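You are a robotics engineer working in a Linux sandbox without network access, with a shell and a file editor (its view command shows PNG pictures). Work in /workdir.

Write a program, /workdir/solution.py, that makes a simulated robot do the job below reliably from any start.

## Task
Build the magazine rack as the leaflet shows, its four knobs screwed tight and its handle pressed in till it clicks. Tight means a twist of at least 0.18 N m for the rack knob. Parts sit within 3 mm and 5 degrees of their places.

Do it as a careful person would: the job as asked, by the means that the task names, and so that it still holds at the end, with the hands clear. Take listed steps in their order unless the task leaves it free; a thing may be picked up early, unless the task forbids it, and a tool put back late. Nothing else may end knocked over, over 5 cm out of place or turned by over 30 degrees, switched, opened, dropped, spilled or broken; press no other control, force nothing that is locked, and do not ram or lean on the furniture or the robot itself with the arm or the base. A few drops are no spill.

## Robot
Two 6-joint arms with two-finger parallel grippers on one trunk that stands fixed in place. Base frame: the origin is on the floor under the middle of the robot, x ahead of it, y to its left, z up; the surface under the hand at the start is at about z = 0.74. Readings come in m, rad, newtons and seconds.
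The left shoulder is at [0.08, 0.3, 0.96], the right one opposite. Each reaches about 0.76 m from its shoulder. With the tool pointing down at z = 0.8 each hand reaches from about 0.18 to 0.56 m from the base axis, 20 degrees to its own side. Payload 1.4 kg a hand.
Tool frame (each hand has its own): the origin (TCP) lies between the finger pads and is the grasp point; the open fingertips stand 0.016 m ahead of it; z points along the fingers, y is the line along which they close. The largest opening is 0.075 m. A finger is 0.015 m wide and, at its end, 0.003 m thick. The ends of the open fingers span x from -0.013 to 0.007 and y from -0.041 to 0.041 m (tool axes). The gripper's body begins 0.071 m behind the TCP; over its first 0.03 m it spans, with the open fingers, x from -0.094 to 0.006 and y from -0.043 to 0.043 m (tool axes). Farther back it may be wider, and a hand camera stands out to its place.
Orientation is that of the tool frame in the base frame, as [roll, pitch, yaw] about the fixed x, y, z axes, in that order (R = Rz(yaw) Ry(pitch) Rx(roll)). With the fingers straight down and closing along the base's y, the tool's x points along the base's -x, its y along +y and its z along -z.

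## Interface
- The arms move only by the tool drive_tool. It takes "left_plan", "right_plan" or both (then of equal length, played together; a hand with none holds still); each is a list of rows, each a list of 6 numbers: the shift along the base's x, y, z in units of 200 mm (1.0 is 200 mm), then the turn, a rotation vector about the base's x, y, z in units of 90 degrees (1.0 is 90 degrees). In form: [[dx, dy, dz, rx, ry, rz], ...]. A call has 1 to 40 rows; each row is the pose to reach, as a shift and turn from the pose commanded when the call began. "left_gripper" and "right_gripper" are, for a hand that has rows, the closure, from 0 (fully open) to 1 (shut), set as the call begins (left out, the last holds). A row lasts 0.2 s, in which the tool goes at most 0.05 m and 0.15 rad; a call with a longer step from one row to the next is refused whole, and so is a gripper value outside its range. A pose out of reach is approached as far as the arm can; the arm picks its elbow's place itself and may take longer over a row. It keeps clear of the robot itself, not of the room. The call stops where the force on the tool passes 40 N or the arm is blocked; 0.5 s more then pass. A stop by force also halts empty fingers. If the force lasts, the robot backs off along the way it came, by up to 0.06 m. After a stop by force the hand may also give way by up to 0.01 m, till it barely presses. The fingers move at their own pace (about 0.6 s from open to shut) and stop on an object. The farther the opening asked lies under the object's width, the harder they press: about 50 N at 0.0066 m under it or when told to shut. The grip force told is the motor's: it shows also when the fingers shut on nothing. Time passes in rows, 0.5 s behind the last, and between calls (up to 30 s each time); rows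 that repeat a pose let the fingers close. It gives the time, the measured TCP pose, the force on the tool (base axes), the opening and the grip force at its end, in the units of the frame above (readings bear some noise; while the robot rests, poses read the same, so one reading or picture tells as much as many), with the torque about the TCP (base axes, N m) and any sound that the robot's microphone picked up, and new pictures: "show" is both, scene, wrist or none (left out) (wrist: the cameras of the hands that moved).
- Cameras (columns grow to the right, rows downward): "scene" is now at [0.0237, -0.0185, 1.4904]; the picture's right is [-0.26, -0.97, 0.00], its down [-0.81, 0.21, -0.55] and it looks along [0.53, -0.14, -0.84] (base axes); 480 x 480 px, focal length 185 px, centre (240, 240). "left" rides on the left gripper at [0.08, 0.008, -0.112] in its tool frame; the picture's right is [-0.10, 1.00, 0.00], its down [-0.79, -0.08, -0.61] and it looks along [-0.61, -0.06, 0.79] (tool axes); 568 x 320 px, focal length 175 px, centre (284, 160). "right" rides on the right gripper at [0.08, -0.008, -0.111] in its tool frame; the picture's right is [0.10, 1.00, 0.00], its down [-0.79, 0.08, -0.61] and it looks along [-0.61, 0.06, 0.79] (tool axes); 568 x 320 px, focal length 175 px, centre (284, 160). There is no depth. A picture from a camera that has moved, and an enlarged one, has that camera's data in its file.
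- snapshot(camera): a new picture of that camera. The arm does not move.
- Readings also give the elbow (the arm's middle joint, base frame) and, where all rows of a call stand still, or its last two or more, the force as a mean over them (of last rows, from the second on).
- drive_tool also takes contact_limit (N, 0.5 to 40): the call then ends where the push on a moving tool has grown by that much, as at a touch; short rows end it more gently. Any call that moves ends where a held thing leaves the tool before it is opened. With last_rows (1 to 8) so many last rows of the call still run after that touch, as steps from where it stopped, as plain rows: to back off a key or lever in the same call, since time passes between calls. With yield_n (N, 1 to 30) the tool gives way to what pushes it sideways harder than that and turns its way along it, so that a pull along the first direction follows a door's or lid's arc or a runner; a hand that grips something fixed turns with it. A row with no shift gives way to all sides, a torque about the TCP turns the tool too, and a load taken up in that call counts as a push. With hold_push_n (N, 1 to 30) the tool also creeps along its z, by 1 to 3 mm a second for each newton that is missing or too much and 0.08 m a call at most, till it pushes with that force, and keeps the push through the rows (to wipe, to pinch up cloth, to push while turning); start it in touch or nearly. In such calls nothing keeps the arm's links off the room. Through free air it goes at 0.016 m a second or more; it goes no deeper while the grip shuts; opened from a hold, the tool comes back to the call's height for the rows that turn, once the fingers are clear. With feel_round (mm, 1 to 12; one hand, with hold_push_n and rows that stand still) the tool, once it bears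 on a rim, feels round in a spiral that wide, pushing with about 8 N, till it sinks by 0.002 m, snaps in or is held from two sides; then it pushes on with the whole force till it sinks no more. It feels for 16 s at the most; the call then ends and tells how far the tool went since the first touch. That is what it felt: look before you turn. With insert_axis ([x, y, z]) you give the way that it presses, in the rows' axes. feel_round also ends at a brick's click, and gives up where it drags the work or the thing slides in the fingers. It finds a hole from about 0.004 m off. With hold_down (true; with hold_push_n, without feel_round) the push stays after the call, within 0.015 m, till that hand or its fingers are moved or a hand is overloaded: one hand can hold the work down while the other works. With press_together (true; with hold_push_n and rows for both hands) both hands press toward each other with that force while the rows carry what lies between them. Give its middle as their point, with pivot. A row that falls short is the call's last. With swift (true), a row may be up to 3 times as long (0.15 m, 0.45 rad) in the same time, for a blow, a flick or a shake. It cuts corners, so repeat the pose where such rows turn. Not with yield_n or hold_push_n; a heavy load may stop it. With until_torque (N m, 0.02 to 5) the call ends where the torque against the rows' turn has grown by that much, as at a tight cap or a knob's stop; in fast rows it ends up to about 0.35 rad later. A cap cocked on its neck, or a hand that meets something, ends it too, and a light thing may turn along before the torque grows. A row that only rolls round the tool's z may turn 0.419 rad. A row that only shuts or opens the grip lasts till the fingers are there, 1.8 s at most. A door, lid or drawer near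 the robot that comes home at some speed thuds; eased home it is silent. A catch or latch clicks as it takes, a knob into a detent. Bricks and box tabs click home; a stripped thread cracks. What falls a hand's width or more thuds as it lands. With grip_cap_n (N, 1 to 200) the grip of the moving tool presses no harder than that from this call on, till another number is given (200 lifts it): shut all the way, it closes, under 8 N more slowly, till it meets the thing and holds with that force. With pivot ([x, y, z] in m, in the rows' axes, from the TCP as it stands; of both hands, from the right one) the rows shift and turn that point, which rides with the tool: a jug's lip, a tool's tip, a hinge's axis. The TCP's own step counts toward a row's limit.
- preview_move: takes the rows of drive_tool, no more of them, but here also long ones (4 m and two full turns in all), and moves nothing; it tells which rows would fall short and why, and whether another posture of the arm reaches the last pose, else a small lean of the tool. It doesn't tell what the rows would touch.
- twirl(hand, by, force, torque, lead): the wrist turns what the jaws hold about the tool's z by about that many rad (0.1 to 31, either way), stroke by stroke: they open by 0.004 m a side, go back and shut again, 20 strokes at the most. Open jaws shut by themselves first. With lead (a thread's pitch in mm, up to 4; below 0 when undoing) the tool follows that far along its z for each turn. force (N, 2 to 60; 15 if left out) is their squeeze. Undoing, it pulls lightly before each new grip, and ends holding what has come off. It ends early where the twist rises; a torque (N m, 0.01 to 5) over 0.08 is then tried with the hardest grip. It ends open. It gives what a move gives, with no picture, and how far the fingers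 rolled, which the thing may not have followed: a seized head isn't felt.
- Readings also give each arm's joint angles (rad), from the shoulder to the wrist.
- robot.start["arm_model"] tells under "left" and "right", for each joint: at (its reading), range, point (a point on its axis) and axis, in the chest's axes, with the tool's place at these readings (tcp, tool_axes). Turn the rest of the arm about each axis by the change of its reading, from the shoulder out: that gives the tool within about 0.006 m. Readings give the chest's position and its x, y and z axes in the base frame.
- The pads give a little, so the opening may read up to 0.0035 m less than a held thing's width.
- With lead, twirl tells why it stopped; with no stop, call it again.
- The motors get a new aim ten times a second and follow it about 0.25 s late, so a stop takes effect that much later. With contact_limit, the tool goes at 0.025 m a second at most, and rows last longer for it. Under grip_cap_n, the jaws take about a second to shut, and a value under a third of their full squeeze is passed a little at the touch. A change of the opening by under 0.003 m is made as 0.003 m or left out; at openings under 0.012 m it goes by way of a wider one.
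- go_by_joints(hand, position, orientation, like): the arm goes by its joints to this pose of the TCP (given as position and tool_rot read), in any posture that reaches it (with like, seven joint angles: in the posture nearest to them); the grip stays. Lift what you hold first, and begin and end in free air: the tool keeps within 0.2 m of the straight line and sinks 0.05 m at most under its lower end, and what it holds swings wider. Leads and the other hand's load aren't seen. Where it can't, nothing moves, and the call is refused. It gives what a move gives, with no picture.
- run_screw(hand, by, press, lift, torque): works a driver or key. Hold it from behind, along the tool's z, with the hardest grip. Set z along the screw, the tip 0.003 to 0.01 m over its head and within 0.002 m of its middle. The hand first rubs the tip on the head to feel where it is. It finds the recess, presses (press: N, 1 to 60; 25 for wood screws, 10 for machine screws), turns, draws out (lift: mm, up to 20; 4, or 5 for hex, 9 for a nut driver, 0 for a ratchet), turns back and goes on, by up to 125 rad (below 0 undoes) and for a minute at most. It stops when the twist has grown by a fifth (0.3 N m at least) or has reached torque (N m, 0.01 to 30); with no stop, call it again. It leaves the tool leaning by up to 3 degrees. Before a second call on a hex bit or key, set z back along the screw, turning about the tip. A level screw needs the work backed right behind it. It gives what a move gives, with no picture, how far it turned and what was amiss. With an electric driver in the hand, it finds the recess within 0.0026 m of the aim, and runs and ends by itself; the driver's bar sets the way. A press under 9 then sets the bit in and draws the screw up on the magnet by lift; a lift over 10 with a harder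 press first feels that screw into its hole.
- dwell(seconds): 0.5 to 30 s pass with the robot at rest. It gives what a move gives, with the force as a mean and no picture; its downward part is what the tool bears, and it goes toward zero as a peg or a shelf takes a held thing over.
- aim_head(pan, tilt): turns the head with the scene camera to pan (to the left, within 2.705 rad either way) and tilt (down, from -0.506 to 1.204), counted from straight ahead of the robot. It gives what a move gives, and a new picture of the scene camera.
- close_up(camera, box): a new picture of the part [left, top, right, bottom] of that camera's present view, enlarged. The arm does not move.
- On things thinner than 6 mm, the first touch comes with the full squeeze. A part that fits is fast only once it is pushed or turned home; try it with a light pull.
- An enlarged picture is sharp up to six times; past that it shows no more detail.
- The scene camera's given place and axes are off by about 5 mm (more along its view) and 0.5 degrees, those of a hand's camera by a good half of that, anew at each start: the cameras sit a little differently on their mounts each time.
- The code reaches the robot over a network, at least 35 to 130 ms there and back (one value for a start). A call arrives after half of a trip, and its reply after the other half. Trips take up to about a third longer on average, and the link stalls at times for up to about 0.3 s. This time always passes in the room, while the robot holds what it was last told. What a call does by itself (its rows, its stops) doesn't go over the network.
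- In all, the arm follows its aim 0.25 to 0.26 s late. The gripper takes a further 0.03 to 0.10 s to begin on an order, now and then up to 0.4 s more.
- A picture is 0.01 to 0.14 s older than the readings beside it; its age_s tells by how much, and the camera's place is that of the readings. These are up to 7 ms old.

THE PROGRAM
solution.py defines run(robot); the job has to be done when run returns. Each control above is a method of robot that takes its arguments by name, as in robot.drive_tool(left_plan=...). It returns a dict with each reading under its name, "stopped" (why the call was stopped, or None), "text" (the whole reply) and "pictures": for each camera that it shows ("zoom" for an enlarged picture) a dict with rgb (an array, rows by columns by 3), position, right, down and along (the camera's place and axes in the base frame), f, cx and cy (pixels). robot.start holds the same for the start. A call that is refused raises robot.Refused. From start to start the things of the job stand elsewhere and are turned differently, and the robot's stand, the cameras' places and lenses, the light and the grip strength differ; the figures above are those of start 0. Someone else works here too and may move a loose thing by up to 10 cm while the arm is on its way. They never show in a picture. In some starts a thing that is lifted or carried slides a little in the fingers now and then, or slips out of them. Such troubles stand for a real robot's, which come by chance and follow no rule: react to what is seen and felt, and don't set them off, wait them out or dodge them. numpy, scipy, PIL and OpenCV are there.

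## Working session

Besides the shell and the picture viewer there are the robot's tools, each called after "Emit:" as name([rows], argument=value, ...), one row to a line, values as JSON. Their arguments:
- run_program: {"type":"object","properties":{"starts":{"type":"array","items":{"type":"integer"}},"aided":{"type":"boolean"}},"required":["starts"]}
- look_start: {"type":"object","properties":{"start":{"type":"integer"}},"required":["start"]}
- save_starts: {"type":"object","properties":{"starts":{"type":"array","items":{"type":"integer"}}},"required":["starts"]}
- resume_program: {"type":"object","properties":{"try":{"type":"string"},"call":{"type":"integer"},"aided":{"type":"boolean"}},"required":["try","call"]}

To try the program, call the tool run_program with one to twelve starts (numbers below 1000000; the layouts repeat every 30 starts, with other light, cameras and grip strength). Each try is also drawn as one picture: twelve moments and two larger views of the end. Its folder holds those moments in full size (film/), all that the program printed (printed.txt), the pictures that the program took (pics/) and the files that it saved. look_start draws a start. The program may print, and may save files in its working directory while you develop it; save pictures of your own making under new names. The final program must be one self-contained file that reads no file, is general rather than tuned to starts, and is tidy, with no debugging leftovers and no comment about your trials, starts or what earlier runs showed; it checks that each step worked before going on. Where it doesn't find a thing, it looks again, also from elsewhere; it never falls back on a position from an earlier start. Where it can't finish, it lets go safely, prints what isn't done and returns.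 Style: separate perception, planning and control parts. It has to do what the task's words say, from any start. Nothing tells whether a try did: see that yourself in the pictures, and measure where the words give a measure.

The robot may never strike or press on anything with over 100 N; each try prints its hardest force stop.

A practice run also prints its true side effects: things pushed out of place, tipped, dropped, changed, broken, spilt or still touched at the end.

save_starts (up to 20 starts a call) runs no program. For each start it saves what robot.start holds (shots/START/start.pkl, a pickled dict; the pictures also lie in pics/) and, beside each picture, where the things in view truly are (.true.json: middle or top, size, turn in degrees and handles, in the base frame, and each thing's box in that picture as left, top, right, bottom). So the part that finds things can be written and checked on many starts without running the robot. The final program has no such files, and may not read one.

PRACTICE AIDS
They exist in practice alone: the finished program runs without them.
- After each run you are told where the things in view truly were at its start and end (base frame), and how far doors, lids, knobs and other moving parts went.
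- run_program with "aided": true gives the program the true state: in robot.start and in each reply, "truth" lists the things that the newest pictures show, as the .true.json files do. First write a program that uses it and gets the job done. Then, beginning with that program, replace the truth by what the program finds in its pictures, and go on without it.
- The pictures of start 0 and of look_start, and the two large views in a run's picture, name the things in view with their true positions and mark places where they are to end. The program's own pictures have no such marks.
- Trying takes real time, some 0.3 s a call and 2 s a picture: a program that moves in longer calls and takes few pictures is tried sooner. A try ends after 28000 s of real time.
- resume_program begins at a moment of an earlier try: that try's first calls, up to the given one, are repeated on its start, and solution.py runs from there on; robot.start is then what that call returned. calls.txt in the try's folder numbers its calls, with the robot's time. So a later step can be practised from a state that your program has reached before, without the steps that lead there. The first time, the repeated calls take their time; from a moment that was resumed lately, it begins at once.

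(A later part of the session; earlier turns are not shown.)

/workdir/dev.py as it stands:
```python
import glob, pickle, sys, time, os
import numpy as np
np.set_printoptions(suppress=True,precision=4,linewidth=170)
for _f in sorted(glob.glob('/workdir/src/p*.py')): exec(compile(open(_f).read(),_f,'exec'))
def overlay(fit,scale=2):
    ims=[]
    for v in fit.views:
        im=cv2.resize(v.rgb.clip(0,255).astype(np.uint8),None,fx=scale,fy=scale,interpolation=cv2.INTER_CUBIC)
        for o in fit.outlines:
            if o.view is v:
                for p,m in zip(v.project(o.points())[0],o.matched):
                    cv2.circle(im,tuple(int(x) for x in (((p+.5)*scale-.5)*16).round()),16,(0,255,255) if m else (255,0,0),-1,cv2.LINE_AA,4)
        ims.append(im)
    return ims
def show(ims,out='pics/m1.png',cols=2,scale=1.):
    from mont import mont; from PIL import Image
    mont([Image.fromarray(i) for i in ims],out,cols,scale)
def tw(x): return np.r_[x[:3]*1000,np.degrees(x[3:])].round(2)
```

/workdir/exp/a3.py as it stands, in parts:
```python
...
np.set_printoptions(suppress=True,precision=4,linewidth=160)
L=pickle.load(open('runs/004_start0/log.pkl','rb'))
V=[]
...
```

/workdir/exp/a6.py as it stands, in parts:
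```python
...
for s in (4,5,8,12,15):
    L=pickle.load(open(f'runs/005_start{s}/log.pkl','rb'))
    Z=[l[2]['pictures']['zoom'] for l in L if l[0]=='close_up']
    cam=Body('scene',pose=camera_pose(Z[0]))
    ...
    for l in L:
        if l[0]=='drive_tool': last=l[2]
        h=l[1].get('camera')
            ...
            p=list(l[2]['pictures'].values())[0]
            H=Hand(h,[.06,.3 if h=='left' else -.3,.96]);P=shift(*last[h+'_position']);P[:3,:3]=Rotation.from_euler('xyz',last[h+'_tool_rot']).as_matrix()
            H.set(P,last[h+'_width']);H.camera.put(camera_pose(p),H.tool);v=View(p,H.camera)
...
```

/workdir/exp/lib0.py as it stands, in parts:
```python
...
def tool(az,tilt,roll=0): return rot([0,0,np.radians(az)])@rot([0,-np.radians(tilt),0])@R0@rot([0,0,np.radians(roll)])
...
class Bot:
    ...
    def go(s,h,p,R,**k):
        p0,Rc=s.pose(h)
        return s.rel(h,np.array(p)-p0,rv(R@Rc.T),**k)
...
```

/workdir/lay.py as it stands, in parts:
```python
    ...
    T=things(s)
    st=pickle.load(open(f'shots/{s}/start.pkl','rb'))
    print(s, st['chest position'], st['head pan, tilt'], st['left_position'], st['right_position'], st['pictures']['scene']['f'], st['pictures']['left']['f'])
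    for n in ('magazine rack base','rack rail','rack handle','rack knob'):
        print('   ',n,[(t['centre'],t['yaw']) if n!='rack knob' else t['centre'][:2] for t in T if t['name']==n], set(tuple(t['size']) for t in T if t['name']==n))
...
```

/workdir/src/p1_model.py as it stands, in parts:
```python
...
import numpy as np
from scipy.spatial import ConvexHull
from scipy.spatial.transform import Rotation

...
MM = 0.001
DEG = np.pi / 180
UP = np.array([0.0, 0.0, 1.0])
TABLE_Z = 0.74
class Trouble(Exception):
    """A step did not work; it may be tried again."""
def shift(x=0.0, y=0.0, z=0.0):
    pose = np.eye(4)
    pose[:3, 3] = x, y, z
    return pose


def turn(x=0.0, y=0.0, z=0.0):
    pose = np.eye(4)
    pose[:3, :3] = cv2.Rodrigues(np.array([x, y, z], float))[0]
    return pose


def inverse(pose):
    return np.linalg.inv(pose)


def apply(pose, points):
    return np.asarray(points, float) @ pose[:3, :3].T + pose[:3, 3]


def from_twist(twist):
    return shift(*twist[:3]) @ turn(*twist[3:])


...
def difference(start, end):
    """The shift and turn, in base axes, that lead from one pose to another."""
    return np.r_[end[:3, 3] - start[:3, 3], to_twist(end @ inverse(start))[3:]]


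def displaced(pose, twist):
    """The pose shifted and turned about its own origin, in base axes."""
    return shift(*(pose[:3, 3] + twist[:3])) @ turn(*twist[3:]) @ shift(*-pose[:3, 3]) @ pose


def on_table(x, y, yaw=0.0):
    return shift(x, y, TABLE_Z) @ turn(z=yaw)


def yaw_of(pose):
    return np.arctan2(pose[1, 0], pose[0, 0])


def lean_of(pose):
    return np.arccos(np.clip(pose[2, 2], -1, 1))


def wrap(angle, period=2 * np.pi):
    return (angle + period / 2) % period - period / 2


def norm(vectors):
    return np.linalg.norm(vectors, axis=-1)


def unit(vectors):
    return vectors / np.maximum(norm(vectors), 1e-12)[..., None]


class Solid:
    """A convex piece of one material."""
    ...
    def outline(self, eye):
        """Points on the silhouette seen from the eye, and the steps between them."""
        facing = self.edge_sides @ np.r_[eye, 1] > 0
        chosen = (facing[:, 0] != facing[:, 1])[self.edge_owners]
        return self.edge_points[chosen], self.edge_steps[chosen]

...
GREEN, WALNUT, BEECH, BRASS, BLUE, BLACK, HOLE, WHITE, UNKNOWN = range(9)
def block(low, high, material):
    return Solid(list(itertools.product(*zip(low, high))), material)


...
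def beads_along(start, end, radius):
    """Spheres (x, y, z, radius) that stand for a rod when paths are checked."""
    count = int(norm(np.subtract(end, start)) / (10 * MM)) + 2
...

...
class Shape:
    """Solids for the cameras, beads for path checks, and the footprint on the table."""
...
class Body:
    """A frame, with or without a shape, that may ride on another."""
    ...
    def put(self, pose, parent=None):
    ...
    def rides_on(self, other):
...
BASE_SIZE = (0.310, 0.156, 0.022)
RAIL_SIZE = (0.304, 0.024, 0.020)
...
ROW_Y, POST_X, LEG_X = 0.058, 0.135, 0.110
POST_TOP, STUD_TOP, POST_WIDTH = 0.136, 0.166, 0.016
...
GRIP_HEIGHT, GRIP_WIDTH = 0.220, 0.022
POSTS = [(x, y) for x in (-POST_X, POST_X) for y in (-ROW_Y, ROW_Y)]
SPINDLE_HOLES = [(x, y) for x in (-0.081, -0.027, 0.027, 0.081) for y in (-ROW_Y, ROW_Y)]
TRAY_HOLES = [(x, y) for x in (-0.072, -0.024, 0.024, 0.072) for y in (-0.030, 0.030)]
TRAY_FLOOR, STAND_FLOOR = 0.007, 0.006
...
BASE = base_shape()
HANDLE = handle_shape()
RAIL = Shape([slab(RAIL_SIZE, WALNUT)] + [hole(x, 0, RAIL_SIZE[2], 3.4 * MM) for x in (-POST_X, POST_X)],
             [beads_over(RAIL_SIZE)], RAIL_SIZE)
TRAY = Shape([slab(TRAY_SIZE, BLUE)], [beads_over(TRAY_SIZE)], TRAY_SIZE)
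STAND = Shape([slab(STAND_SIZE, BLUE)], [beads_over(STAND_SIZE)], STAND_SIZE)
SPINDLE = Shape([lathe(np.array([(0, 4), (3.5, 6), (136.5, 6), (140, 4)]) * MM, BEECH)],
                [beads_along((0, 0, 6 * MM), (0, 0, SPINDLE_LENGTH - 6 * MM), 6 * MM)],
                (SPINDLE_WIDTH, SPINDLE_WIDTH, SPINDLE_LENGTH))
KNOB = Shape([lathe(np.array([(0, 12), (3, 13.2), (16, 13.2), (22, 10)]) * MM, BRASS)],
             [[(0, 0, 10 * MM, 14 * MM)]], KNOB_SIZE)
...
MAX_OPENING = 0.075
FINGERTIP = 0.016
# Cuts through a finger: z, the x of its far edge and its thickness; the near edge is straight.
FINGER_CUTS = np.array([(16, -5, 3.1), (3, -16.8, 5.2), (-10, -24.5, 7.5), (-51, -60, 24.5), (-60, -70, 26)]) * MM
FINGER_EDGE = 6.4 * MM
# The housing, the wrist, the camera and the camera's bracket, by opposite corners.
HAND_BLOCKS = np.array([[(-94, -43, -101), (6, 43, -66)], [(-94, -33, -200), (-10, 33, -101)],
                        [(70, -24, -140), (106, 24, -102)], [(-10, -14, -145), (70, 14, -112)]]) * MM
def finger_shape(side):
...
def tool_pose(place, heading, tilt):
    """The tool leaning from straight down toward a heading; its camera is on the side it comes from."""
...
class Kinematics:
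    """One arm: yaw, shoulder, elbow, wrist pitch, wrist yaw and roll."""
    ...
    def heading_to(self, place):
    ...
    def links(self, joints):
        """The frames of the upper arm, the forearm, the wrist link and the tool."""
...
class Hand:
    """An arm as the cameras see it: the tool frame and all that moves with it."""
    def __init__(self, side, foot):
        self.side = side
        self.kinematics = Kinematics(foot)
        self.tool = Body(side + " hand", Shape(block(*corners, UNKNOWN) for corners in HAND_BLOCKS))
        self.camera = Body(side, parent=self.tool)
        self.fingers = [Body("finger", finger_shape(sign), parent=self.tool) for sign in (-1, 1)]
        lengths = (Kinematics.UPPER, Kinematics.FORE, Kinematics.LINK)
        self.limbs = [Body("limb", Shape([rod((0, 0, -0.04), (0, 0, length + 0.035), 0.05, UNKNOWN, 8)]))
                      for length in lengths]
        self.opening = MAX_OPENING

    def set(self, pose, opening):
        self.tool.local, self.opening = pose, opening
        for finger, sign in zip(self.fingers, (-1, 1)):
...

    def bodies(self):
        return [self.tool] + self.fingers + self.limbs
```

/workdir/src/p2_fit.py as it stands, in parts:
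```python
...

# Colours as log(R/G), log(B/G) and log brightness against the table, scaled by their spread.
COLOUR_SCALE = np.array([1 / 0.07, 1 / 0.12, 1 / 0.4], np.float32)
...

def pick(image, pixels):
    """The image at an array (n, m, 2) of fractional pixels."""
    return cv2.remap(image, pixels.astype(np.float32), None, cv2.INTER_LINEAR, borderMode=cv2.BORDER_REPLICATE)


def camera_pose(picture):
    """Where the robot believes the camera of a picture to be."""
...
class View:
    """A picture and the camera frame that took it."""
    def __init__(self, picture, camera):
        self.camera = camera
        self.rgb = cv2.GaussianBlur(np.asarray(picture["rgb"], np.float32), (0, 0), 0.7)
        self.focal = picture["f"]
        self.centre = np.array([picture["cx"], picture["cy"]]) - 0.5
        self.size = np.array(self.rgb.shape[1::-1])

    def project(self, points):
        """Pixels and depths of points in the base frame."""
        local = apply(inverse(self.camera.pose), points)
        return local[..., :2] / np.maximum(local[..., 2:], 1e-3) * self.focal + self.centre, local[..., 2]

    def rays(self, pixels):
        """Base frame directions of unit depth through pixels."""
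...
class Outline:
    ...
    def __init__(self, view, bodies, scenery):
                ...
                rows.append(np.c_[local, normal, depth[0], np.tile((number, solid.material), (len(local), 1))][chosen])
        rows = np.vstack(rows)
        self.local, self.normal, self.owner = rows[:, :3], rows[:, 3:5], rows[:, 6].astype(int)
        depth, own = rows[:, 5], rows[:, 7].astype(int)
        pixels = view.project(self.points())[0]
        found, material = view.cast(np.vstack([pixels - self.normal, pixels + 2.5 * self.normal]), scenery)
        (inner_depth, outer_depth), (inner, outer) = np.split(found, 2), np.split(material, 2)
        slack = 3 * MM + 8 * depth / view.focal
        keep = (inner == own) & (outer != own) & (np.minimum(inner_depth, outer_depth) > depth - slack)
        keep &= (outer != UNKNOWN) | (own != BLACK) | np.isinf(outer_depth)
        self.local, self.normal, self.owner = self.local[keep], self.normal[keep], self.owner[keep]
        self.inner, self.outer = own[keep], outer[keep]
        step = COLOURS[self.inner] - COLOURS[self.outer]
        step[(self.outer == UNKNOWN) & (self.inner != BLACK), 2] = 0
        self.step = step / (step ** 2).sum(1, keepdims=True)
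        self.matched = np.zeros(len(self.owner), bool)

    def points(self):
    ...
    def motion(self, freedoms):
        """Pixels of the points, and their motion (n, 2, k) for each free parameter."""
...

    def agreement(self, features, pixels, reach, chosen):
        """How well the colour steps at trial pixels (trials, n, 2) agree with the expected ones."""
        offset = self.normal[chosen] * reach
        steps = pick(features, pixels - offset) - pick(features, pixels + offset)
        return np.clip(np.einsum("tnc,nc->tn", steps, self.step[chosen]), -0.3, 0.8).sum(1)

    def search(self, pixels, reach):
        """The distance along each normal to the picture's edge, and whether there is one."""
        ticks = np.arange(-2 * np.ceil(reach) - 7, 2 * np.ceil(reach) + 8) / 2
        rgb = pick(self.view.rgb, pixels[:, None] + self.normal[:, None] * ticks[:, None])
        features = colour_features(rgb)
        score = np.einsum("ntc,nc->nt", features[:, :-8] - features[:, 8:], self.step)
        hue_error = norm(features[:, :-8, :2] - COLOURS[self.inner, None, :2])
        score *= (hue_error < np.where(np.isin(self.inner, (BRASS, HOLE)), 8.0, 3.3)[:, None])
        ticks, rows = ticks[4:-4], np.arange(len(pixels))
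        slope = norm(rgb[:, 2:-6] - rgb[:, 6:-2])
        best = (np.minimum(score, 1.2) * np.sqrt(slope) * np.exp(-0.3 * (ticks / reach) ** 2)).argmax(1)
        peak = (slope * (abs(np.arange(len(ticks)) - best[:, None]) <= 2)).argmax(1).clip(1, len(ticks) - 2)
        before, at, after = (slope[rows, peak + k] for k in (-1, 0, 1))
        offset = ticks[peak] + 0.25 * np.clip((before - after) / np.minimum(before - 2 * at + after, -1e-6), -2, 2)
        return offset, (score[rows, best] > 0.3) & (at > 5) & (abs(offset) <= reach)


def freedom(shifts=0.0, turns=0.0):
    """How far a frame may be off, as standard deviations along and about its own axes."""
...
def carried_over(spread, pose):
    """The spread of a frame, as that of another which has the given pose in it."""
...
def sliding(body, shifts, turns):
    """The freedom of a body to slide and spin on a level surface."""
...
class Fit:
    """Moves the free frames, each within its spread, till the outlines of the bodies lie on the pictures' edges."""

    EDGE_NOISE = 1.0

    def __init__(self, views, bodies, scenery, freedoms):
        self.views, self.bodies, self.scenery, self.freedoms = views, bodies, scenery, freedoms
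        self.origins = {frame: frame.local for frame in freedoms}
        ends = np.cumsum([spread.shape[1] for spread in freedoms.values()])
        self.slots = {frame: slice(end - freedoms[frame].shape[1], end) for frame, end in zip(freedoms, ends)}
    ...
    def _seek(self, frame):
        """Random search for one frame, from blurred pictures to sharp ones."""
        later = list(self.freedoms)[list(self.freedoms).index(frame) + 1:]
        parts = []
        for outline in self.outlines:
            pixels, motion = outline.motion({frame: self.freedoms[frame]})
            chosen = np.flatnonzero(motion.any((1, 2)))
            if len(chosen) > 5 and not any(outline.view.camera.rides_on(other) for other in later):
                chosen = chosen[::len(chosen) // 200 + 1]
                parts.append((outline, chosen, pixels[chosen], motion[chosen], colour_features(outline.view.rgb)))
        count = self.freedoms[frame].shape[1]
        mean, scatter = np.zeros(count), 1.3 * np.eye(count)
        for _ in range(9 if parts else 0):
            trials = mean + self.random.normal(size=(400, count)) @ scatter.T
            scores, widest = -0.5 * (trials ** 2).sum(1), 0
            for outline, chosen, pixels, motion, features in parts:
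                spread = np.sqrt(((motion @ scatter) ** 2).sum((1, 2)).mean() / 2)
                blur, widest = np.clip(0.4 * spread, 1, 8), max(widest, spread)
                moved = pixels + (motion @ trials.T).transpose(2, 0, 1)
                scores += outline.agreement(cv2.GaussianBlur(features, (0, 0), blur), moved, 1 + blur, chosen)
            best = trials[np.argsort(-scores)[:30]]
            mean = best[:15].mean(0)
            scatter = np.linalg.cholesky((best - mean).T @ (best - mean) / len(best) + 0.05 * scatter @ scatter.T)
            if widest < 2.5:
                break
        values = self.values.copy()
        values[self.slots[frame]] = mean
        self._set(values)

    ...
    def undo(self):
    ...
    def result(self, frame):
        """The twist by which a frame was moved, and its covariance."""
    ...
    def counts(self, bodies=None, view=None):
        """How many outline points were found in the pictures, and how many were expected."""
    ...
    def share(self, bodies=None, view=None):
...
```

View /workdir/pics/m1.png

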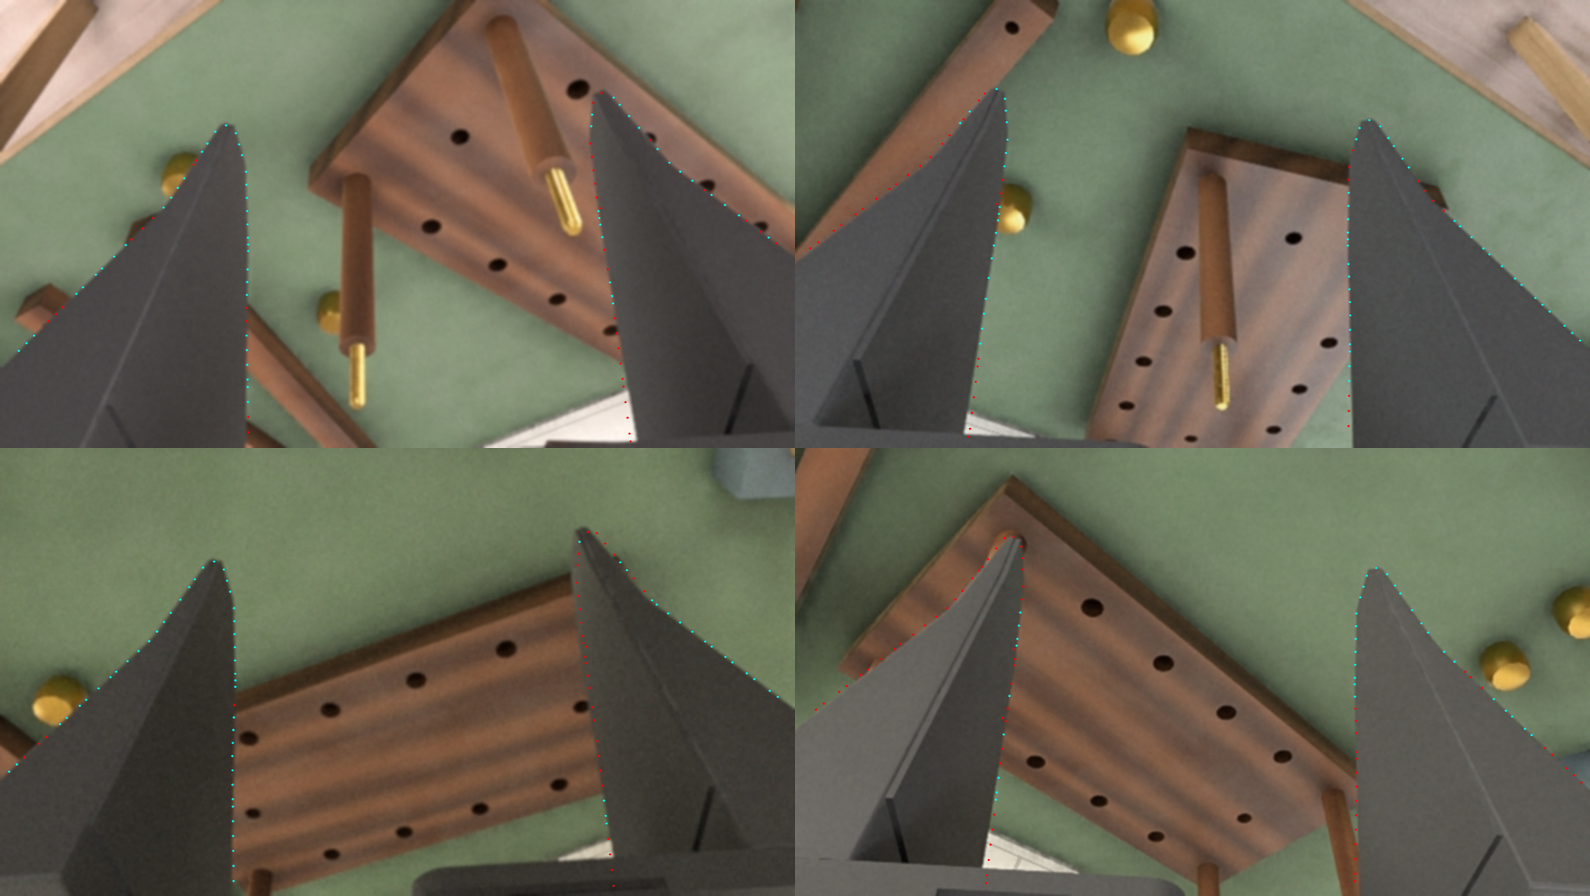

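```bash
cd /workdir && cat > ed.py <<'EOF'
def sub(path,old,new,count=1):
    path='/workdir/src/'+path if '/' not in path else path
    s=open(path).read()
    assert s.count(old)>=1 and (count==0 or s.count(old)==count),(path,s.count(old),old[:70])
    open(path,'w').write(s.replace(old,new))
def between(path,a,b,new):
    path='/workdir/src/'+path if '/' not in path else path
    s=open(path).read(); assert s.count(a)==1,(s.count(a),a); i=s.index(a); j=s.index(b,i+len(a)) if b else len(s)
    open(path,'w').write(s[:i]+new+s[j:])
EOF
./py - <<'EOF'
from ed import *
f='p2_fit.py'
between(f,'# Colours as','def pick(','''# Colours as log(R/G), log(B/G) and log(G), less those of the table top, scaled by their usual spread.
COLOUR_SCALE = np.array([1 / 0.05, 1 / 0.08, 1 / 0.4], np.float32)
COLOURS = COLOUR_SCALE * np.array([
    (0.00, 0.00, 0.0),  # GREEN
    (0.42, -0.02, -0.4),  # WALNUT
    (0.31, -0.12, 0.3),  # BEECH
    (0.31, -0.55, -0.1),  # BRASS
    (0.04, 0.22, -0.15),  # BLUE
    (0.15, 0.17, -0.6),  # BLACK
    (0.53, -0.12, -1.7),  # HOLE
    (0.15, 0.17, 0.5),  # WHITE
    (0.15, 0.17, 0.0),  # UNKNOWN
], np.float32)


def colour_features(rgb):
    logs = np.log(rgb + np.float32(6))
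    return np.stack([logs[..., 0] - logs[..., 1], logs[..., 2] - logs[..., 1], logs[..., 1]], -1) * COLOUR_SCALE


def table_colour(rgb):
    """The commonest green of a picture."""
    features = colour_features(rgb[::4, ::4]).reshape(-1, 3)
    red, blue = (features[:, :2] / COLOUR_SCALE[:2]).T
    greenness = np.minimum(-red, -blue)
    greens = features[greenness >= min(0.65 * np.percentile(greenness, 97), greenness.max())]
    return np.median(greens, 0)


''')
sub(f,'''        self.size = np.array(self.rgb.shape[1::-1])
''','''        self.size = np.array(self.rgb.shape[1::-1])
        self.balance = table_colour(self.rgb)

    def features(self, rgb):
        return colour_features(rgb) - self.balance
''')
between(f,'''        keep &= (outer != UNKNOWN)''','''        self.matched = np''','''        self.local, self.normal, self.owner = self.local[keep], self.normal[keep], self.owner[keep]
        self.inner, self.outer = own[keep], outer[keep]
''')
sub(f,"keep = (inner == own) & (outer != own) & (np.minimum(inner_depth, outer_depth) > depth - slack)\n","keep = (inner == own) & (outer != own) & (np.minimum(inner_depth, outer_depth) > depth - slack)\n")
between(f,'    def agreement(','    def search(','''    def contrast(self, inside, outside, chosen=slice(None)):
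        """Colour steps (trials, n, 3) as a share of the expected ones; before an unknown ground any step counts."""
        own = COLOURS[self.inner[chosen]]
        step = own - COLOURS[self.outer[chosen]]
        known = np.einsum("tnc,nc->tn", inside - outside, step / (step ** 2).sum(1, keepdims=True))
        return np.where(self.outer[chosen] == UNKNOWN, (norm(outside - own) - norm(inside - own)) / 3, known)

    def agreement(self, features, pixels, reach, chosen):
        """How well each trial set of pixels (trials, n, 2) lies on the expected edges."""
        offset = self.normal[chosen] * reach
        shares = self.contrast(pick(features, pixels - offset), pick(features, pixels + offset), chosen)
        return np.clip(shares, -0.3, 0.8).sum(1)

''')
between(f,'''        features = colour_features(rgb)
''','''        ticks, rows''','''        features = self.view.features(rgb).transpose(1, 0, 2)
        hue_error = norm(features[:-8, :, :2] - COLOURS[self.inner, :2])
        plausible = hue_error < np.where(np.isin(self.inner, (BRASS, HOLE)), 7.0, 3.5)
        score = (self.contrast(features[:-8], features[8:]) * plausible).T
''')
sub(f,'''                parts.append((outline, chosen, pixels[chosen], motion[chosen], colour_features(outline.view.rgb)))''','''                parts.append((outline, chosen, pixels[chosen], motion[chosen], outline.view.features(outline.view.rgb)))''')
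sub(f,"(at > 5)","(at > 3)")
EOF
cat > exp/a7.py <<'EOF'
import dev
from dev import *
import cv2
D=[]
for r in ['004_start0']+[f'005_start{s}' for s in (4,5,8,12,15)]:
    for l in pickle.load(open(f'runs/{r}/log.pkl','rb')):
        if l[0]=='drive_tool': last=l[2]
        h=l[1].get('camera')
        if h in('left','right') and l[0]=='close_up' and l[1]['box'][2]-l[1]['box'][0]>150 and l[1]['box'][1]>50: D.append((h,last,l[2]['pictures']['zoom']))
C=np.array([(16,-5.5,3.1),(3,-16.8,5.2),(-10,-24.8,7.5),(-30,-40,15.8),(-51,-62,24.5),(-60,-70,26)])*MM
for it in range(5):
    dev.FINGER_CUTS=C;I=[];O=[];M=[];Q=[]
    for h,last,p in D:
        H=Hand(h,[.06,.3 if h=='left' else -.3,.96]);P=shift(*last[h+'_position']);P[:3,:3]=Rotation.from_euler('xyz',last[h+'_tool_rot']).as_matrix()
        w=last[h+'_width'];H.set(P,w);H.camera.put(camera_pose(p),H.tool);v=View(p,H.camera)
        g=Fit([v],H.fingers,H.fingers+[H.tool],{H.camera:freedom(.003,.3*DEG)});M.append(H.camera.local[:3,3]*1000);Q.append(g.share())
        o=g.outlines[0];px=v.project(o.points())[0];off,ok=o.search(px,4);R=v.rays(px+o.normal*off[:,None])@P[:3,:3];e=H.camera.local[:3,3];sg=o.owner*2-1
        inner=abs(o.local[:,1])<1e-6
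        X=e+R*((sg*w/2-e[1])/R[:,1])[:,None];m=ok&inner&(o.local[:,0]<-.004)
        if w>.07: I.append(X[m][:,[2,0]])
        X=e+R*((FINGER_EDGE-e[0])/R[:,0])[:,None];m=ok&~inner&(o.local[:,2]<.0155);O.append(np.c_[X[:,2],abs(X[:,1])-w/2][m])
    I=np.vstack(I);O=np.vstack(O)
    from scipy.optimize import least_squares
    C=C.copy()
    C[:,1]=least_squares(lambda x:np.r_[np.interp(-I[:,0],-C[:,0],x)-I[:,1],.3*(x-C[:,1])],C[:,1],loss='cauchy',f_scale=.001).x
    x=least_squares(lambda x:np.r_[np.interp(-O[:,0],-np.r_[C[:2,0],x[6],C[3:,0]],x[:6])-O[:,1],.3*(x[:6]-C[:,2])],np.r_[C[:,2],C[2,0]],loss='cauchy',f_scale=.0002).x
    C[:,2]=x[:6];C[2,0]=x[6]
    print((C*1000).round(1).tolist(),np.mean(M,0).round(2),np.round(Q,2))
print(np.round(M,1).tolist())
for z in range(16,-40,-3):
    m=abs(I[:,0]*1000-z)<1.5
    if m.sum()>2: print(z,round(np.median(I[m,1]-np.interp(-I[m,0],-C[:,0],C[:,1]))*1000,1),end='; ')
EOF
./py exp/a7.py
```

```text
[[16.0, -5.1, 2.9], [3.0, -16.7, 5.2], [-10.3, -25.0, 7.6], [-30.0, -37.9, 15.8], [-51.0, -32.1, 24.6], [-60.0, -70.0, 25.3]] [  81.01    1.33 -110.95] [0.85 0.83 0.79 0.91 0.89 0.9  0.89 0.87 0.89 0.89 0.89 0.89 0.85]
[[16.0, -4.9, 2.8], [3.0, -16.5, 5.2], [-10.4, -25.1, 7.6], [-30.0, -36.7, 15.8], [-51.0, -34.2, 24.6], [-60.0, -70.0, 24.6]] [  81.07    1.27 -110.86] [0.8  0.81 0.72 0.95 0.97 0.88 0.94 0.93 0.92 0.92 0.87 0.93 0.89]
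[[16.0, -4.8, 2.8], [3.0, -16.4, 5.2], [-10.5, -25.1, 7.6], [-30.0, -36.4, 15.8], [-51.0, -34.4, 24.6], [-60.0, -70.0, 23.7]] [  81.02    1.29 -110.73] [0.81 0.83 0.78 0.94 0.99 0.91 0.94 0.88 0.91 0.94 0.93 0.88 0.85]
[[16.0, -4.7, 2.8], [3.0, -16.3, 5.2], [-10.5, -25.0, 7.6], [-30.0, -36.1, 15.8], [-51.0, -36.1, 24.6], [-60.0, -70.0, 23.4]] [  81.04    1.28 -110.75] [0.75 0.81 0.77 0.93 0.98 0.9  0.92 0.89 0.91 0.93 0.9  0.88 0.84]
[[16.0, -4.6, 2.8], [3.0, -16.3, 5.2], [-10.6, -25.0, 7.6], [-30.0, -35.9, 15.8], [-51.0, -40.2, 24.6], [-60.0, -70.0, 23.5]] [  81.07    1.26 -110.82] [0.79 0.82 0.78 0.94 0.95 0.89 0.89 0.9  0.92 0.92 0.87 0.88 0.85]
[[81.2, 6.3, -113.6], [80.6, 6.1, -112.2], [79.2, 5.9, -109.8], [81.0, 4.6, -107.9], [80.0, -6.6, -109.0], [80.3, 8.0, -112.0], [81.9, -8.8, -111.8], [78.1, 9.5, -103.7], [85.2, -7.1, -115.0], [83.0, 11.7, -106.9], [83.3, -10.1, -113.4], [77.2, 9.3, -111.0], [83.1, -12.5, -114.2]]
16 -0.0; 13 -0.1; 10 0.0; 7 0.0; 4 0.1; 1 -0.1; -2 -0.1; -5 -0.1; -8 0.2; -11 -0.2; -14 -0.4; -17 -0.0; -20 -0.6; -23 -0.5; -26 -1.5; -29 0.4; -32 -0.1; -35 -1.4; 
```

```bash
cd /workdir && ./py - <<'EOF'
from ed import *
f='p1_model.py'
between(f,'FINGER_CUTS =','FINGER_EDGE =','''FINGER_CUTS = np.array([(16, -4.8, 2.8), (3, -16.4, 5.2), (-10.5, -25.1, 7.6), (-51, -48.5, 24.6), (-80, -66, 26)]) * MM
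''')
sub(f,'''        self.opening = MAX_OPENING

    def set(''','''        self.opening = MAX_OPENING
        self.load = None

    def set(''')
sub(f,'''    def bodies(self):
        return [self.tool] + self.fingers + self.limbs

''','''    def bodies(self):
        return [self.tool] + self.fingers + self.limbs

    def beads(self):
        """The arm as an obstacle to the other one."""
        line = [limb.place for limb in self.limbs] + list(apply(self.tool.pose, [Kinematics.WRIST, (-0.02, 0, -0.03)]))
        return np.vstack([beads_along(a, b, 0.055)[::3] for a, b in zip(line, line[1:])]
                         + [np.r_[self.camera.place, 0.035]])


# The front edge of the plate that the arms stand on, and the head's pole.
TRUNK_BEADS = np.vstack([beads_along((0.14, -0.42, 0.875), (0.14, 0.42, 0.875), 0.025),
                         beads_along((0, 0, 0.9), (0, 0, 1.5), 0.04)[::2]])


class World:
    """What is known of the room. A body that has not been found is listed as missing."""

    def __init__(self, hands):
        self.hands = hands
        self.table, self.leaflet = Body("table"), Body("leaflet")
        self.base, self.tray, self.stand = Body("base", BASE), Body("spindle tray", TRAY), Body("handle stand", STAND)
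        self.spindles = [Body("spindle", SPINDLE, shift(x, y, TRAY_FLOOR), self.tray) for x, y in TRAY_HOLES]
        self.rails = [Body("rail", RAIL) for _ in range(2)]
        self.knobs = [Body("knob", KNOB) for _ in POSTS]
        self.handle = Body("handle", HANDLE, shift(z=STAND_FLOOR), self.stand)
        self.kit = [self.base, self.stand, self.tray, self.handle, *self.rails, *self.spindles, *self.knobs]
        self.missing = [body for body in [self.table, self.leaflet, *self.kit] if body.parent is None]

    def known(self, body):
        return not any(body.rides_on(lost) for lost in self.missing)

    def things(self, on=None):
        """The known parts and holders, or those of them that ride on one frame."""
        return [body for body in self.kit if self.known(body) and (on is None or body.rides_on(on))]

    def scenery(self):
        fixed = [body for body in (self.table, self.leaflet) if self.known(body)]
        return self.things() + fixed + [body for hand in self.hands.values() for body in hand.bodies()]

    def obstacles(self, hand=None, but=()):
        """Beads of all that a hand has to keep clear of."""
        bodies = [b for b in self.things() if b not in but and not (hand and b.rides_on(hand.tool))]
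        bodies += [self.leaflet] * self.known(self.leaflet)
        bodies += [other for other in self.hands.values() if hand and other is not hand]
        return np.vstack([TRUNK_BEADS] + [body.beads() for body in bodies])

''')
EOF
cat > src/p3_map.py <<'EOF'
def footprint(pose, size, margin=0.0):
    return apply(pose, np.array([(1, 1, 0), (-1, 1, 0), (-1, -1, 0), (1, -1, 0)]) * (np.array(size) / 2 + margin))


class TopView:
    """Scene pictures laid out on a level plane, each cell marked by its colour."""

    CELL = 2 * MM
    CORNER = np.array([0.16, -0.84])
    CELLS = (480, 840)

    def __init__(self, views, height):
        self.eye, self.z = views[0].camera.place, TABLE_Z + height
        self.places = self.CORNER + np.stack(np.meshgrid(*map(np.arange, self.CELLS), indexing="ij"), -1) * self.CELL
        points = np.dstack([self.places, np.full(self.CELLS, self.z)])
        features, inset = np.tile(COLOURS[UNKNOWN], (*self.CELLS, 1)), np.zeros(self.CELLS)
        for view in views:
            pixels = view.project(points)[0]
            inside = np.minimum(pixels, view.size - 1 - pixels).min(-1)
            better = inside > inset
            features[better], inset[better] = view.features(pick(view.rgb, pixels))[better], inside[better]
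        red, blue, bright = (features / COLOUR_SCALE).transpose(2, 0, 1)
        self.green = (abs(red) < 0.08) & (abs(blue) < 0.11)
        self.brass = (blue < -0.27) & (red > 0.1)
        self.wood = (red > 0.22) & (red - blue > 0.17) & ~self.brass
        self.blue = (red < 0.105) & (blue - red > 0.1)
        self.white = (red > 0.08) & (abs(red - blue + 0.02) < 0.1) & (bright > -0.1)

    def blobs(self, mask, thinnest):
        """The places of each connected patch, largest first."""
        disc = cv2.getStructuringElement(cv2.MORPH_ELLIPSE, (int(thinnest / self.CELL) | 1,) * 2)
        count, numbers = cv2.connectedComponents(cv2.morphologyEx(mask.astype(np.uint8), cv2.MORPH_OPEN, disc))
        return sorted((self.places[numbers == k] for k in range(1, count)), key=len, reverse=True)

    def hidden_by(self, corner_sets, margin=0.0):
        """The cells that lie behind convex sets of points, as seen from the camera."""
        mask = np.zeros(self.CELLS, np.uint8)
        for corners in corner_sets:
            rays = corners - self.eye
            flat = self.eye[:2] + rays[:, :2] * (self.z - self.eye[2]) / np.minimum(rays[:, 2:], -0.05)
            cells = ((flat - self.CORNER) / self.CELL).round().astype(np.int32)
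            cv2.fillConvexPoly(mask, cv2.convexHull(np.ascontiguousarray(cells[:, ::-1])), 1)
        return cv2.dilate(mask, np.ones((2 * int(margin / self.CELL) + 1,) * 2)) > 0

    def explained_by(self, bodies, margin=3 * MM):
        return self.hidden_by([apply(b.pose, solid.corners) for b in bodies for solid in b.shape.solids], margin)

    def rectangles(self, mask, size, count):
        """The poses at which a rectangle covers most of the mask, best first."""
        half = int(np.hypot(*size[:2]) / 2 / self.CELL) + 8
        x, y = np.mgrid[-half:half + 1, -half:half + 1] * self.CELL
        best, yaws = np.zeros(self.CELLS, np.float32), np.zeros(self.CELLS)
        for yaw in np.arange(-90, 90, 2 if size[0] > size[1] else 180) * DEG:
            beyond = np.maximum(abs(x * np.cos(yaw) + y * np.sin(yaw)) - size[0] / 2,
                                abs(y * np.cos(yaw) - x * np.sin(yaw)) - size[1] / 2) - 2 * MM
            kernel = np.where(beyond < 0, 1.0, -0.4 * (beyond < 8 * MM)) / (beyond < 0).sum()
            score = cv2.filter2D(mask.astype(np.float32), -1, kernel.astype(np.float32), borderType=cv2.BORDER_CONSTANT)
            yaws[score > best] = yaw
            best = np.maximum(best, score)
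        poses = []
        while len(poses) < count and best.max() > 0.12:
            cell = np.unravel_index(best.argmax(), self.CELLS)
            poses.append(on_table(*self.places[cell], yaws[cell]))
            best[self.hidden_by([footprint(poses[-1], size, 8 * MM) + UP * (self.z - TABLE_Z)])] = 0
        return poses


def find_table(top):
    """The pose and shape of the green table top, or None."""
    patches = [blob for blob in top.blobs(top.green, 14 * MM) if len(blob) > 500]
    if not patches:
        return None
    (x, y), (length, width), angle = cv2.minAreaRect((np.vstack(patches) / MM).astype(np.float32))
    size = (length * MM, width * MM, 0.0)
    cloth = block((-size[0] / 2, -size[1] / 2, -MM), (size[0] / 2, size[1] / 2, 0), GREEN)
    return on_table(x * MM, y * MM, angle * DEG), Shape([cloth], size=size)


def find_leaflet(top, table):
    """The pose and shape of the leaflet, a card that leans back from the middle of its foot, or None."""
    patches = top.blobs(top.white & top.hidden_by([footprint(table.pose, table.shape.size, -0.02)]), 6 * MM)
    patches = [patch for patch in patches if len(patch) > 1500 and patch[:, 0].mean() > table.place[0]]
    if not patches:
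        return None
    paper = np.vstack(patches)

    def in_frame(yaw):
        return paper @ turn(z=yaw)[:2, :2]

    yaw = min(np.arange(-30, 30) * DEG, key=lambda a: np.ptp(np.percentile(in_frame(a)[:, 0], (0.2, 8))))
    flat = in_frame(yaw)
    foot = flat[flat[:, 0] < np.percentile(flat[:, 0], 0.2) + 0.03]
    half, back, height = np.ptp(foot[:, 1]) / 2, 0.135, 0.265
    corners = [(x + t, y, z) for x, z in ((0, 0), (back, height)) for y in (-half, half) for t in (0, 3 * MM)]
    beads = [beads_along((0.012, y, 0), (back + 0.012, y, height), 0.015)[::2] for y in np.linspace(-half, half, 20)]
    pose = turn(z=yaw) @ shift(foot[:, 0].min(), foot[:, 1].min() + half, TABLE_Z)
    return pose, Shape([Solid(corners, UNKNOWN)], beads)


class Calibration:
    """Kalman filter for how far a tool truly lies from its reading.

    The state has the joints' zero errors, a shift of the whole arm, a shift and a turn
    of the tool, and the joints' play, which is forgotten as they move.
    """

    LASTING = np.r_[np.array([1.0, 1.0, 1.0, 1.5, 1.5, 2.0]) * DEG, [5 * MM] * 3, [4 * MM] * 3, [1.5 * DEG] * 3]
    PLAY = np.array([0.25, 0.25, 0.25, 0.5, 0.5, 0.5]) * DEG
    MEMORY = 0.5

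    def __init__(self, kinematics):
        self.kinematics = kinematics
        self.state = np.zeros(21)
        self.covariance = np.diag(np.r_[self.LASTING, self.PLAY] ** 2)
        self.joints = None

    def _model(self, pose):
        jacobian = self.kinematics.jacobian(self.kinematics.joints(pose))
        return np.hstack([jacobian, np.vstack([pose[:3, :3].T, np.zeros((3, 3))]), np.eye(6), jacobian])

    def true_pose(self, reading):
        return reading @ from_twist(self._model(reading) @ self.state)

    def reading_for(self, pose):
        reading = pose
        for _ in range(2):
            reading = pose @ inverse(from_twist(self._model(reading) @ self.state))
        return reading

    def spread(self, reading):
        """The doubt about the tool's pose, grown by the way it has come since the last look."""
        joints = self.kinematics.joints(reading)
        way = np.inf if self.joints is None else norm(joints - self.joints) + 0.1
        kept = np.r_[np.ones(15), np.full(6, np.exp(-way / self.MEMORY))]
        self.joints = joints
        self.state = self.state * kept
        self.covariance = self.covariance * np.outer(kept, kept) + np.diag(np.r_[np.zeros(15), self.PLAY ** 2] * (1 - kept ** 2))
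        model = self._model(reading)
        return np.linalg.cholesky(model @ self.covariance @ model.T + 1e-10 * np.eye(6))

    def learn(self, reading, twist, covariance):
        """Takes over a fit that started from the present estimate and its spread."""
        model = self._model(reading)
        before = model @ self.covariance @ model.T + 1e-10 * np.eye(6)
        gain = self.covariance @ model.T @ np.linalg.inv(before)
        self.state = self.state + gain @ twist
        self.covariance = self.covariance - gain @ (before - covariance) @ gain.T


class Eyes:
    """Takes the pictures and keeps the world up to date with them."""

    HEAD_TILT = 1.05
    MAX_ZOOM = 6
    GOOD_SHARE = 0.55

    def __init__(self, robot, world):
        self.robot, self.world = robot, world
        self.scene = Body("scene")
        self.frames = {}
        self.mounts = {}
        self.calibrations = {side: Calibration(hand.kinematics) for side, hand in world.hands.items()}

    def open(self, readings):
        """Turns the head to the table and notes each camera's whole view and place."""
        picture = self.robot.aim_head(pan=0.0, tilt=self.HEAD_TILT)["pictures"]["scene"]
        self.scene.local = camera_pose(picture)
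        self.frames["scene"] = View(picture, self.scene)
        for side, hand in self.world.hands.items():
            picture = self.robot.start["pictures"][side]
            hand.camera.local = self.mounts[side] = inverse(readings[side]) @ camera_pose(picture)
            self.frames[side] = View(picture, hand.camera)

    def _picture(self, camera, points):
        """A picture of one camera, enlarged as far as it still shows the points."""
        frame = self.frames[camera.name]
        if points is not None:
            pixels = frame.project(points)[0].clip(0, frame.size)
            share = max((np.ptp(pixels, axis=0) / frame.size).max() + 0.03, 1 / self.MAX_ZOOM)
            if share < 0.9:
                size = np.ceil(frame.size * share)
                corner = np.clip((pixels.min(0) + pixels.max(0) - size) / 2, 0, frame.size - size).round()
                box = [int(v) for v in (*corner, *(corner + size))]
                return self.robot.close_up(camera=camera.name, box=box)["pictures"]["zoom"]
        return self.robot.snapshot(camera=camera.name)["pictures"][camera.name]

    def view(self, camera, points=None):
        return View(self._picture(camera, points), camera)

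    def extent(self, body):
        return np.vstack([apply(b.pose, solid.corners) for b in self.world.things(body) for solid in b.shape.solids])

    def fit(self, views, freedoms, bodies=None):
        return Fit(views, bodies or self.world.things(), self.world.scenery(), freedoms)

    # ---- The whole table

    def survey(self):
        """Checks that each loose thing is where it was, and seeks those that are not."""
        world = self.world
        views = [self.view(self.scene, footprint(on_table(0.55, y), (0.7, 0.66, 0))) for y in (0.32, -0.36)]
        if not world.known(world.table):
            self._find_furniture(TopView(views, 0))
        loose = [body for body in world.things() if body.parent is None]
        if loose:
            fit = self.fit(views, {body: sliding(body, 1.5 * MM, 0.5 * DEG) for body in loose})
            fit.undo()
            for body in loose:
                found, expected = fit.counts(world.things(body))
                if found < self.GOOD_SHARE * expected and not self.locate(body, 6 * MM, 3 * DEG):
                    world.missing.append(body)
        top = TopView(views, 0.012) if world.missing else None
        for body in [body for body in world.kit if body in world.missing]:
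            self._seek(body, top)

    def _find_furniture(self, top):
        for body, find in ((self.world.table, find_table), (self.world.leaflet, lambda t: find_leaflet(t, self.world.table))):
            found = find(top)
            if found is None:
                break
            body.local, body.shape = found
            if body in self.world.missing:
                self.world.missing.remove(body)
        if not self.world.known(self.world.table):
            raise Trouble("the table is not to be seen")

    def _seek(self, body, top):
        world = self.world
        colour = {TRAY: top.blue, STAND: top.blue, KNOB: top.brass}.get(body.shape, top.wood)
        others = world.things() + [world.leaflet] * world.known(world.leaflet)
        mask = colour & top.hidden_by([footprint(world.table.pose, world.table.shape.size, -4 * MM)])
        for pose in top.rectangles(mask & ~top.explained_by(others), body.shape.size, 3):
            body.put(pose)
            world.missing.remove(body)
            if self.locate(body, 6 * MM, 2.5 * DEG):
                return
            world.missing.append(body)

    def locate(self, body, shifts=2 * MM, turns=1 * DEG):
        """Places one loose thing exactly, in an enlarged scene picture; tells whether it is there."""
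        fit = self.fit([self.view(self.scene, self.extent(body))], {body: sliding(body, shifts, turns)},
                       self.world.things(body))
        if fit.share() < 0.45:
            fit.undo()
        return fit.share() >= 0.45

    def level_scene_camera(self):
        """Corrects the scene camera's height and lean by the things that stand on the table."""
        world = self.world
        loose = [body for body in world.things() if body.parent is None]
        groups = ([world.base], [world.tray], [world.stand], world.rails, world.knobs)
        views = [self.view(self.scene, np.vstack([self.extent(b) for b in group if b in loose]))
                 for group in groups if set(group) & set(loose)]
        leaning = carried_over(freedom((0, 0, 8 * MM), (0.6 * DEG, 0.6 * DEG, 0)), shift(*-world.base.place) @ self.scene.pose)
        self.fit(views, {self.scene: leaning, **{body: sliding(body, 3 * MM, 1 * DEG) for body in loose}})

    # ---- The hands

    def measure_mount(self, hand):
        """Finds where a hand's camera sits from the look of its own open fingers."""
        tips = apply(hand.tool.pose, [(x, y, z) for x, z in ((0.01, 0.03), (-0.02, -0.03)) for y in (-0.06, 0.06)])
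        fit = Fit([self.view(hand.camera, tips)], hand.fingers, hand.bodies(), {hand.camera: freedom(3 * MM, 0.3 * DEG)})
        if fit.share() < self.GOOD_SHARE:
            fit.undo()
        return fit.share() >= self.GOOD_SHARE

    def look(self, hand, freedoms=None, scene=(), detail=None):
        """Finds a hand's true pose in its camera's picture, along with other free frames.

        Each set of points in scene adds an enlarged scene picture, detail one of the hand's camera.
        """
        calibration = self.calibrations[hand.side]
        views = [self.view(self.scene, points) for points in scene]
        if detail is not None:
            views.append(self.view(hand.camera, detail))
        picture = self._picture(hand.camera, None)
        views.append(View(picture, hand.camera))
        reading = camera_pose(picture) @ inverse(self.mounts[hand.side])
        spread = calibration.spread(reading)
        hand.set(calibration.true_pose(reading), hand.opening)
        fit = self.fit(views, {hand.tool: spread, **(freedoms or {})})
        standing = [body for body in self.world.things() if not body.rides_on(hand.tool)]
        if fit.share(standing, views[-1]) < 0.4:
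            fit.undo()
            raise Trouble(f"the {hand.side} hand's camera does not show what it should")
        calibration.learn(reading, *fit.result(hand.tool))
        return fit


EOF
cat > src/p4_plan.py <<'EOF'
# =============================================================================
# PLANNING
# =============================================================================

JOINT_MARGIN = 0.09
FINGER_SOLIDS = finger_shape(1).solids
FINGER_CORNERS = np.vstack([solid.corners for solid in FINGER_SOLIDS])
HAND_CORNERS = np.array([corner for low, high in HAND_BLOCKS for corner in itertools.product(*zip(low, high))])


def box_distance(points, low, high):
    beyond = np.maximum(low - points, points - high)
    return norm(np.maximum(beyond, 0)) + np.minimum(beyond.max(-1), 0)


def gap_between(beads, others):
    low, high = beads[:, :3].min(0), beads[:, :3].max(0)
    others = others[box_distance(others[:, :3], low, high) < 0.1]
    return (cdist(beads[:, :3], others[:, :3]) - beads[:, 3:] - others[:, 3]).min(initial=0.05)


def hand_gap(pose, opening, beads):
    """The least distance from a hand to the beads, up to 0.05 m."""
    local = apply(inverse(pose), beads[:, :3])
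    near = box_distance(local, np.array([-0.1, -0.065, -0.2]), np.array([0.11, 0.065, 0.02])) < 0.05 + beads[:, 3]
    local, radii = local[near], beads[near, 3]
    gaps = box_distance(local[:, None], HAND_BLOCKS[:, 0], HAND_BLOCKS[:, 1]).min(1)
    folded = np.c_[local[:, 0], abs(local[:, 1]) - opening / 2, local[:, 2], np.ones(len(local))]
    for solid in FINGER_SOLIDS:
        gaps = np.minimum(gaps, (folded @ solid.planes.T).max(1))
    return (gaps - radii).min(initial=0.05)


def arm_gap(hand, pose, opening, beads, load=None):
    """The least distance from an arm, its hand and its load (beads in the tool frame) to the beads."""
    _, fore, link, _ = hand.kinematics.links(hand.kinematics.joints(pose))
    limbs = np.vstack([apply(fore, np.outer(np.linspace(0, Kinematics.FORE, 9), UP)),
                       apply(link, [(x, 0, z) for x in (0, -0.05) for z in (0.035, Kinematics.LINK)])])
    gap = min(hand_gap(pose, opening, beads), gap_between(np.c_[limbs, np.full(len(limbs), 0.04)], beads),
              apply(pose, HAND_CORNERS)[:, 2].min() - TABLE_Z)
    if load is not None:
        gap = min(gap, gap_between(np.c_[apply(pose, load[:, :3]), load[:, 3]], beads))
    return gap


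def line(start, end, pitch=0.015):
    """Poses along the straight way from one pose to another, without the first."""
    twist = difference(start, end)
    count = int(max(norm(twist[:3]), 0.2 * norm(twist[3:])) / pitch) + 1
    return [displaced(start, twist * (k + 1) / count) for k in range(count)]


def raised(pose, height):
    return shift(z=height) @ pose


def in_reach(hand, *poses):
    return all(hand.kinematics.margin(pose) > JOINT_MARGIN for pose in poses)


def leaned_into_reach(hand, pose):
    """The pose, leaning away from the shoulder no more than is needed to reach it, or None."""
    heading = hand.kinematics.heading_to(pose[:3, 3])
    for lean in np.arange(0, 66, 5) * DEG:
        leaning = displaced(pose, np.r_[0, 0, 0, lean * np.sin(heading), -lean * np.cos(heading), 0])
        if in_reach(hand, leaning):
            return leaning
    return None


def plan_route(hand, goal, beads, opening):
    """Poses that lead a hand and its load to the goal, round or over the beads."""
    kinematics, start = hand.kinematics, hand.tool.pose
    load = None if hand.load is None else hand.load.beads(hand.load.local)
    ends = np.array([kinematics.joints(start), kinematics.joints(goal)])
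    lows = np.vstack([(0, 0, FINGERTIP)] + ([] if load is None else [load[:, :3]]))

    def gap(pose):
        return min(arm_gap(hand, pose, opening, beads, load), apply(pose, lows)[:, 2].min() - TABLE_Z)

    stops = []
    for end in (start, goal):
        inward = unit((kinematics.foot - end[:3, 3]) * (1, 1, 0))
        stops += [shift(*(inward * back + UP * up)) @ end for back in (0, 0.06, 0.14)
                  for up in (0, 0.03, 0.07, 0.12, 0.17, 0.23, 0.3) if back + up > 0 and end[2, 3] + up < 1.22]
    stops = [leaned_into_reach(hand, stop) for stop in stops]
    nodes = np.vstack([ends] + [kinematics.joints(stop) for stop in stops if stop is not None and gap(stop) > 0])
    weights = np.array([0.45, 0.45, 0.35, 0.25, 0.2, 0.15])
    end_gaps, end_places = np.array([gap(start), gap(goal)]), np.array([start[:3, 3], goal[:3, 3]])

    def leg(a, b):
        count = int(norm((nodes[b] - nodes[a]) * weights) / 0.015) + 1
        return [kinematics.links(joints)[3] for joints in np.linspace(nodes[a], nodes[b], count + 1)[1:]]

    def toll(poses):
        """The price of passing close to things; near the ends the hand may be as close as it is there."""
        total = 0.0
        for pose in poses:
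            away = norm((end_places - pose[:3, 3]) * (1, 1, 0.2))
            room = gap(pose)
            if room < min(10 * MM, (end_gaps - 3 * MM + 0.1 * away).min()):
                return np.inf
            total += 2 * max(0.03 - room, 0)
        return total

    costs = cdist(nodes * weights, nodes * weights) + 0.02
    checked = np.zeros(costs.shape, bool)
    while True:
        distances, before = dijkstra(costs, indices=0, return_predecessors=True)
        if np.isinf(distances[1]):
            raise Trouble(f"the {hand.side} hand has no clear way")
        chain = [1]
        while chain[0] != 0:
            chain.insert(0, before[chain[0]])
        pairs = list(zip(chain, chain[1:]))
        if all(checked[pair] for pair in pairs):
            return [pose for pair in pairs for pose in leg(*pair)][:-1] + [goal]
        for a, b in pairs:
            if not checked[a, b]:
                costs[a, b] = costs[b, a] = costs[a, b] + toll(leg(a, b))
                checked[a, b] = checked[b, a] = True


def rest_pose(hand):
    """Drawn back and turned aside, out of the scene camera's view of the table."""
    heading = np.sign(hand.kinematics.foot[1]) * 55 * DEG
    return tool_pose(hand.kinematics.foot + (0.25 * np.cos(heading), 0.25 * np.sin(heading), 0.08), heading, 20 * DEG)


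def merit(hand, pose, opening, beads, rise):
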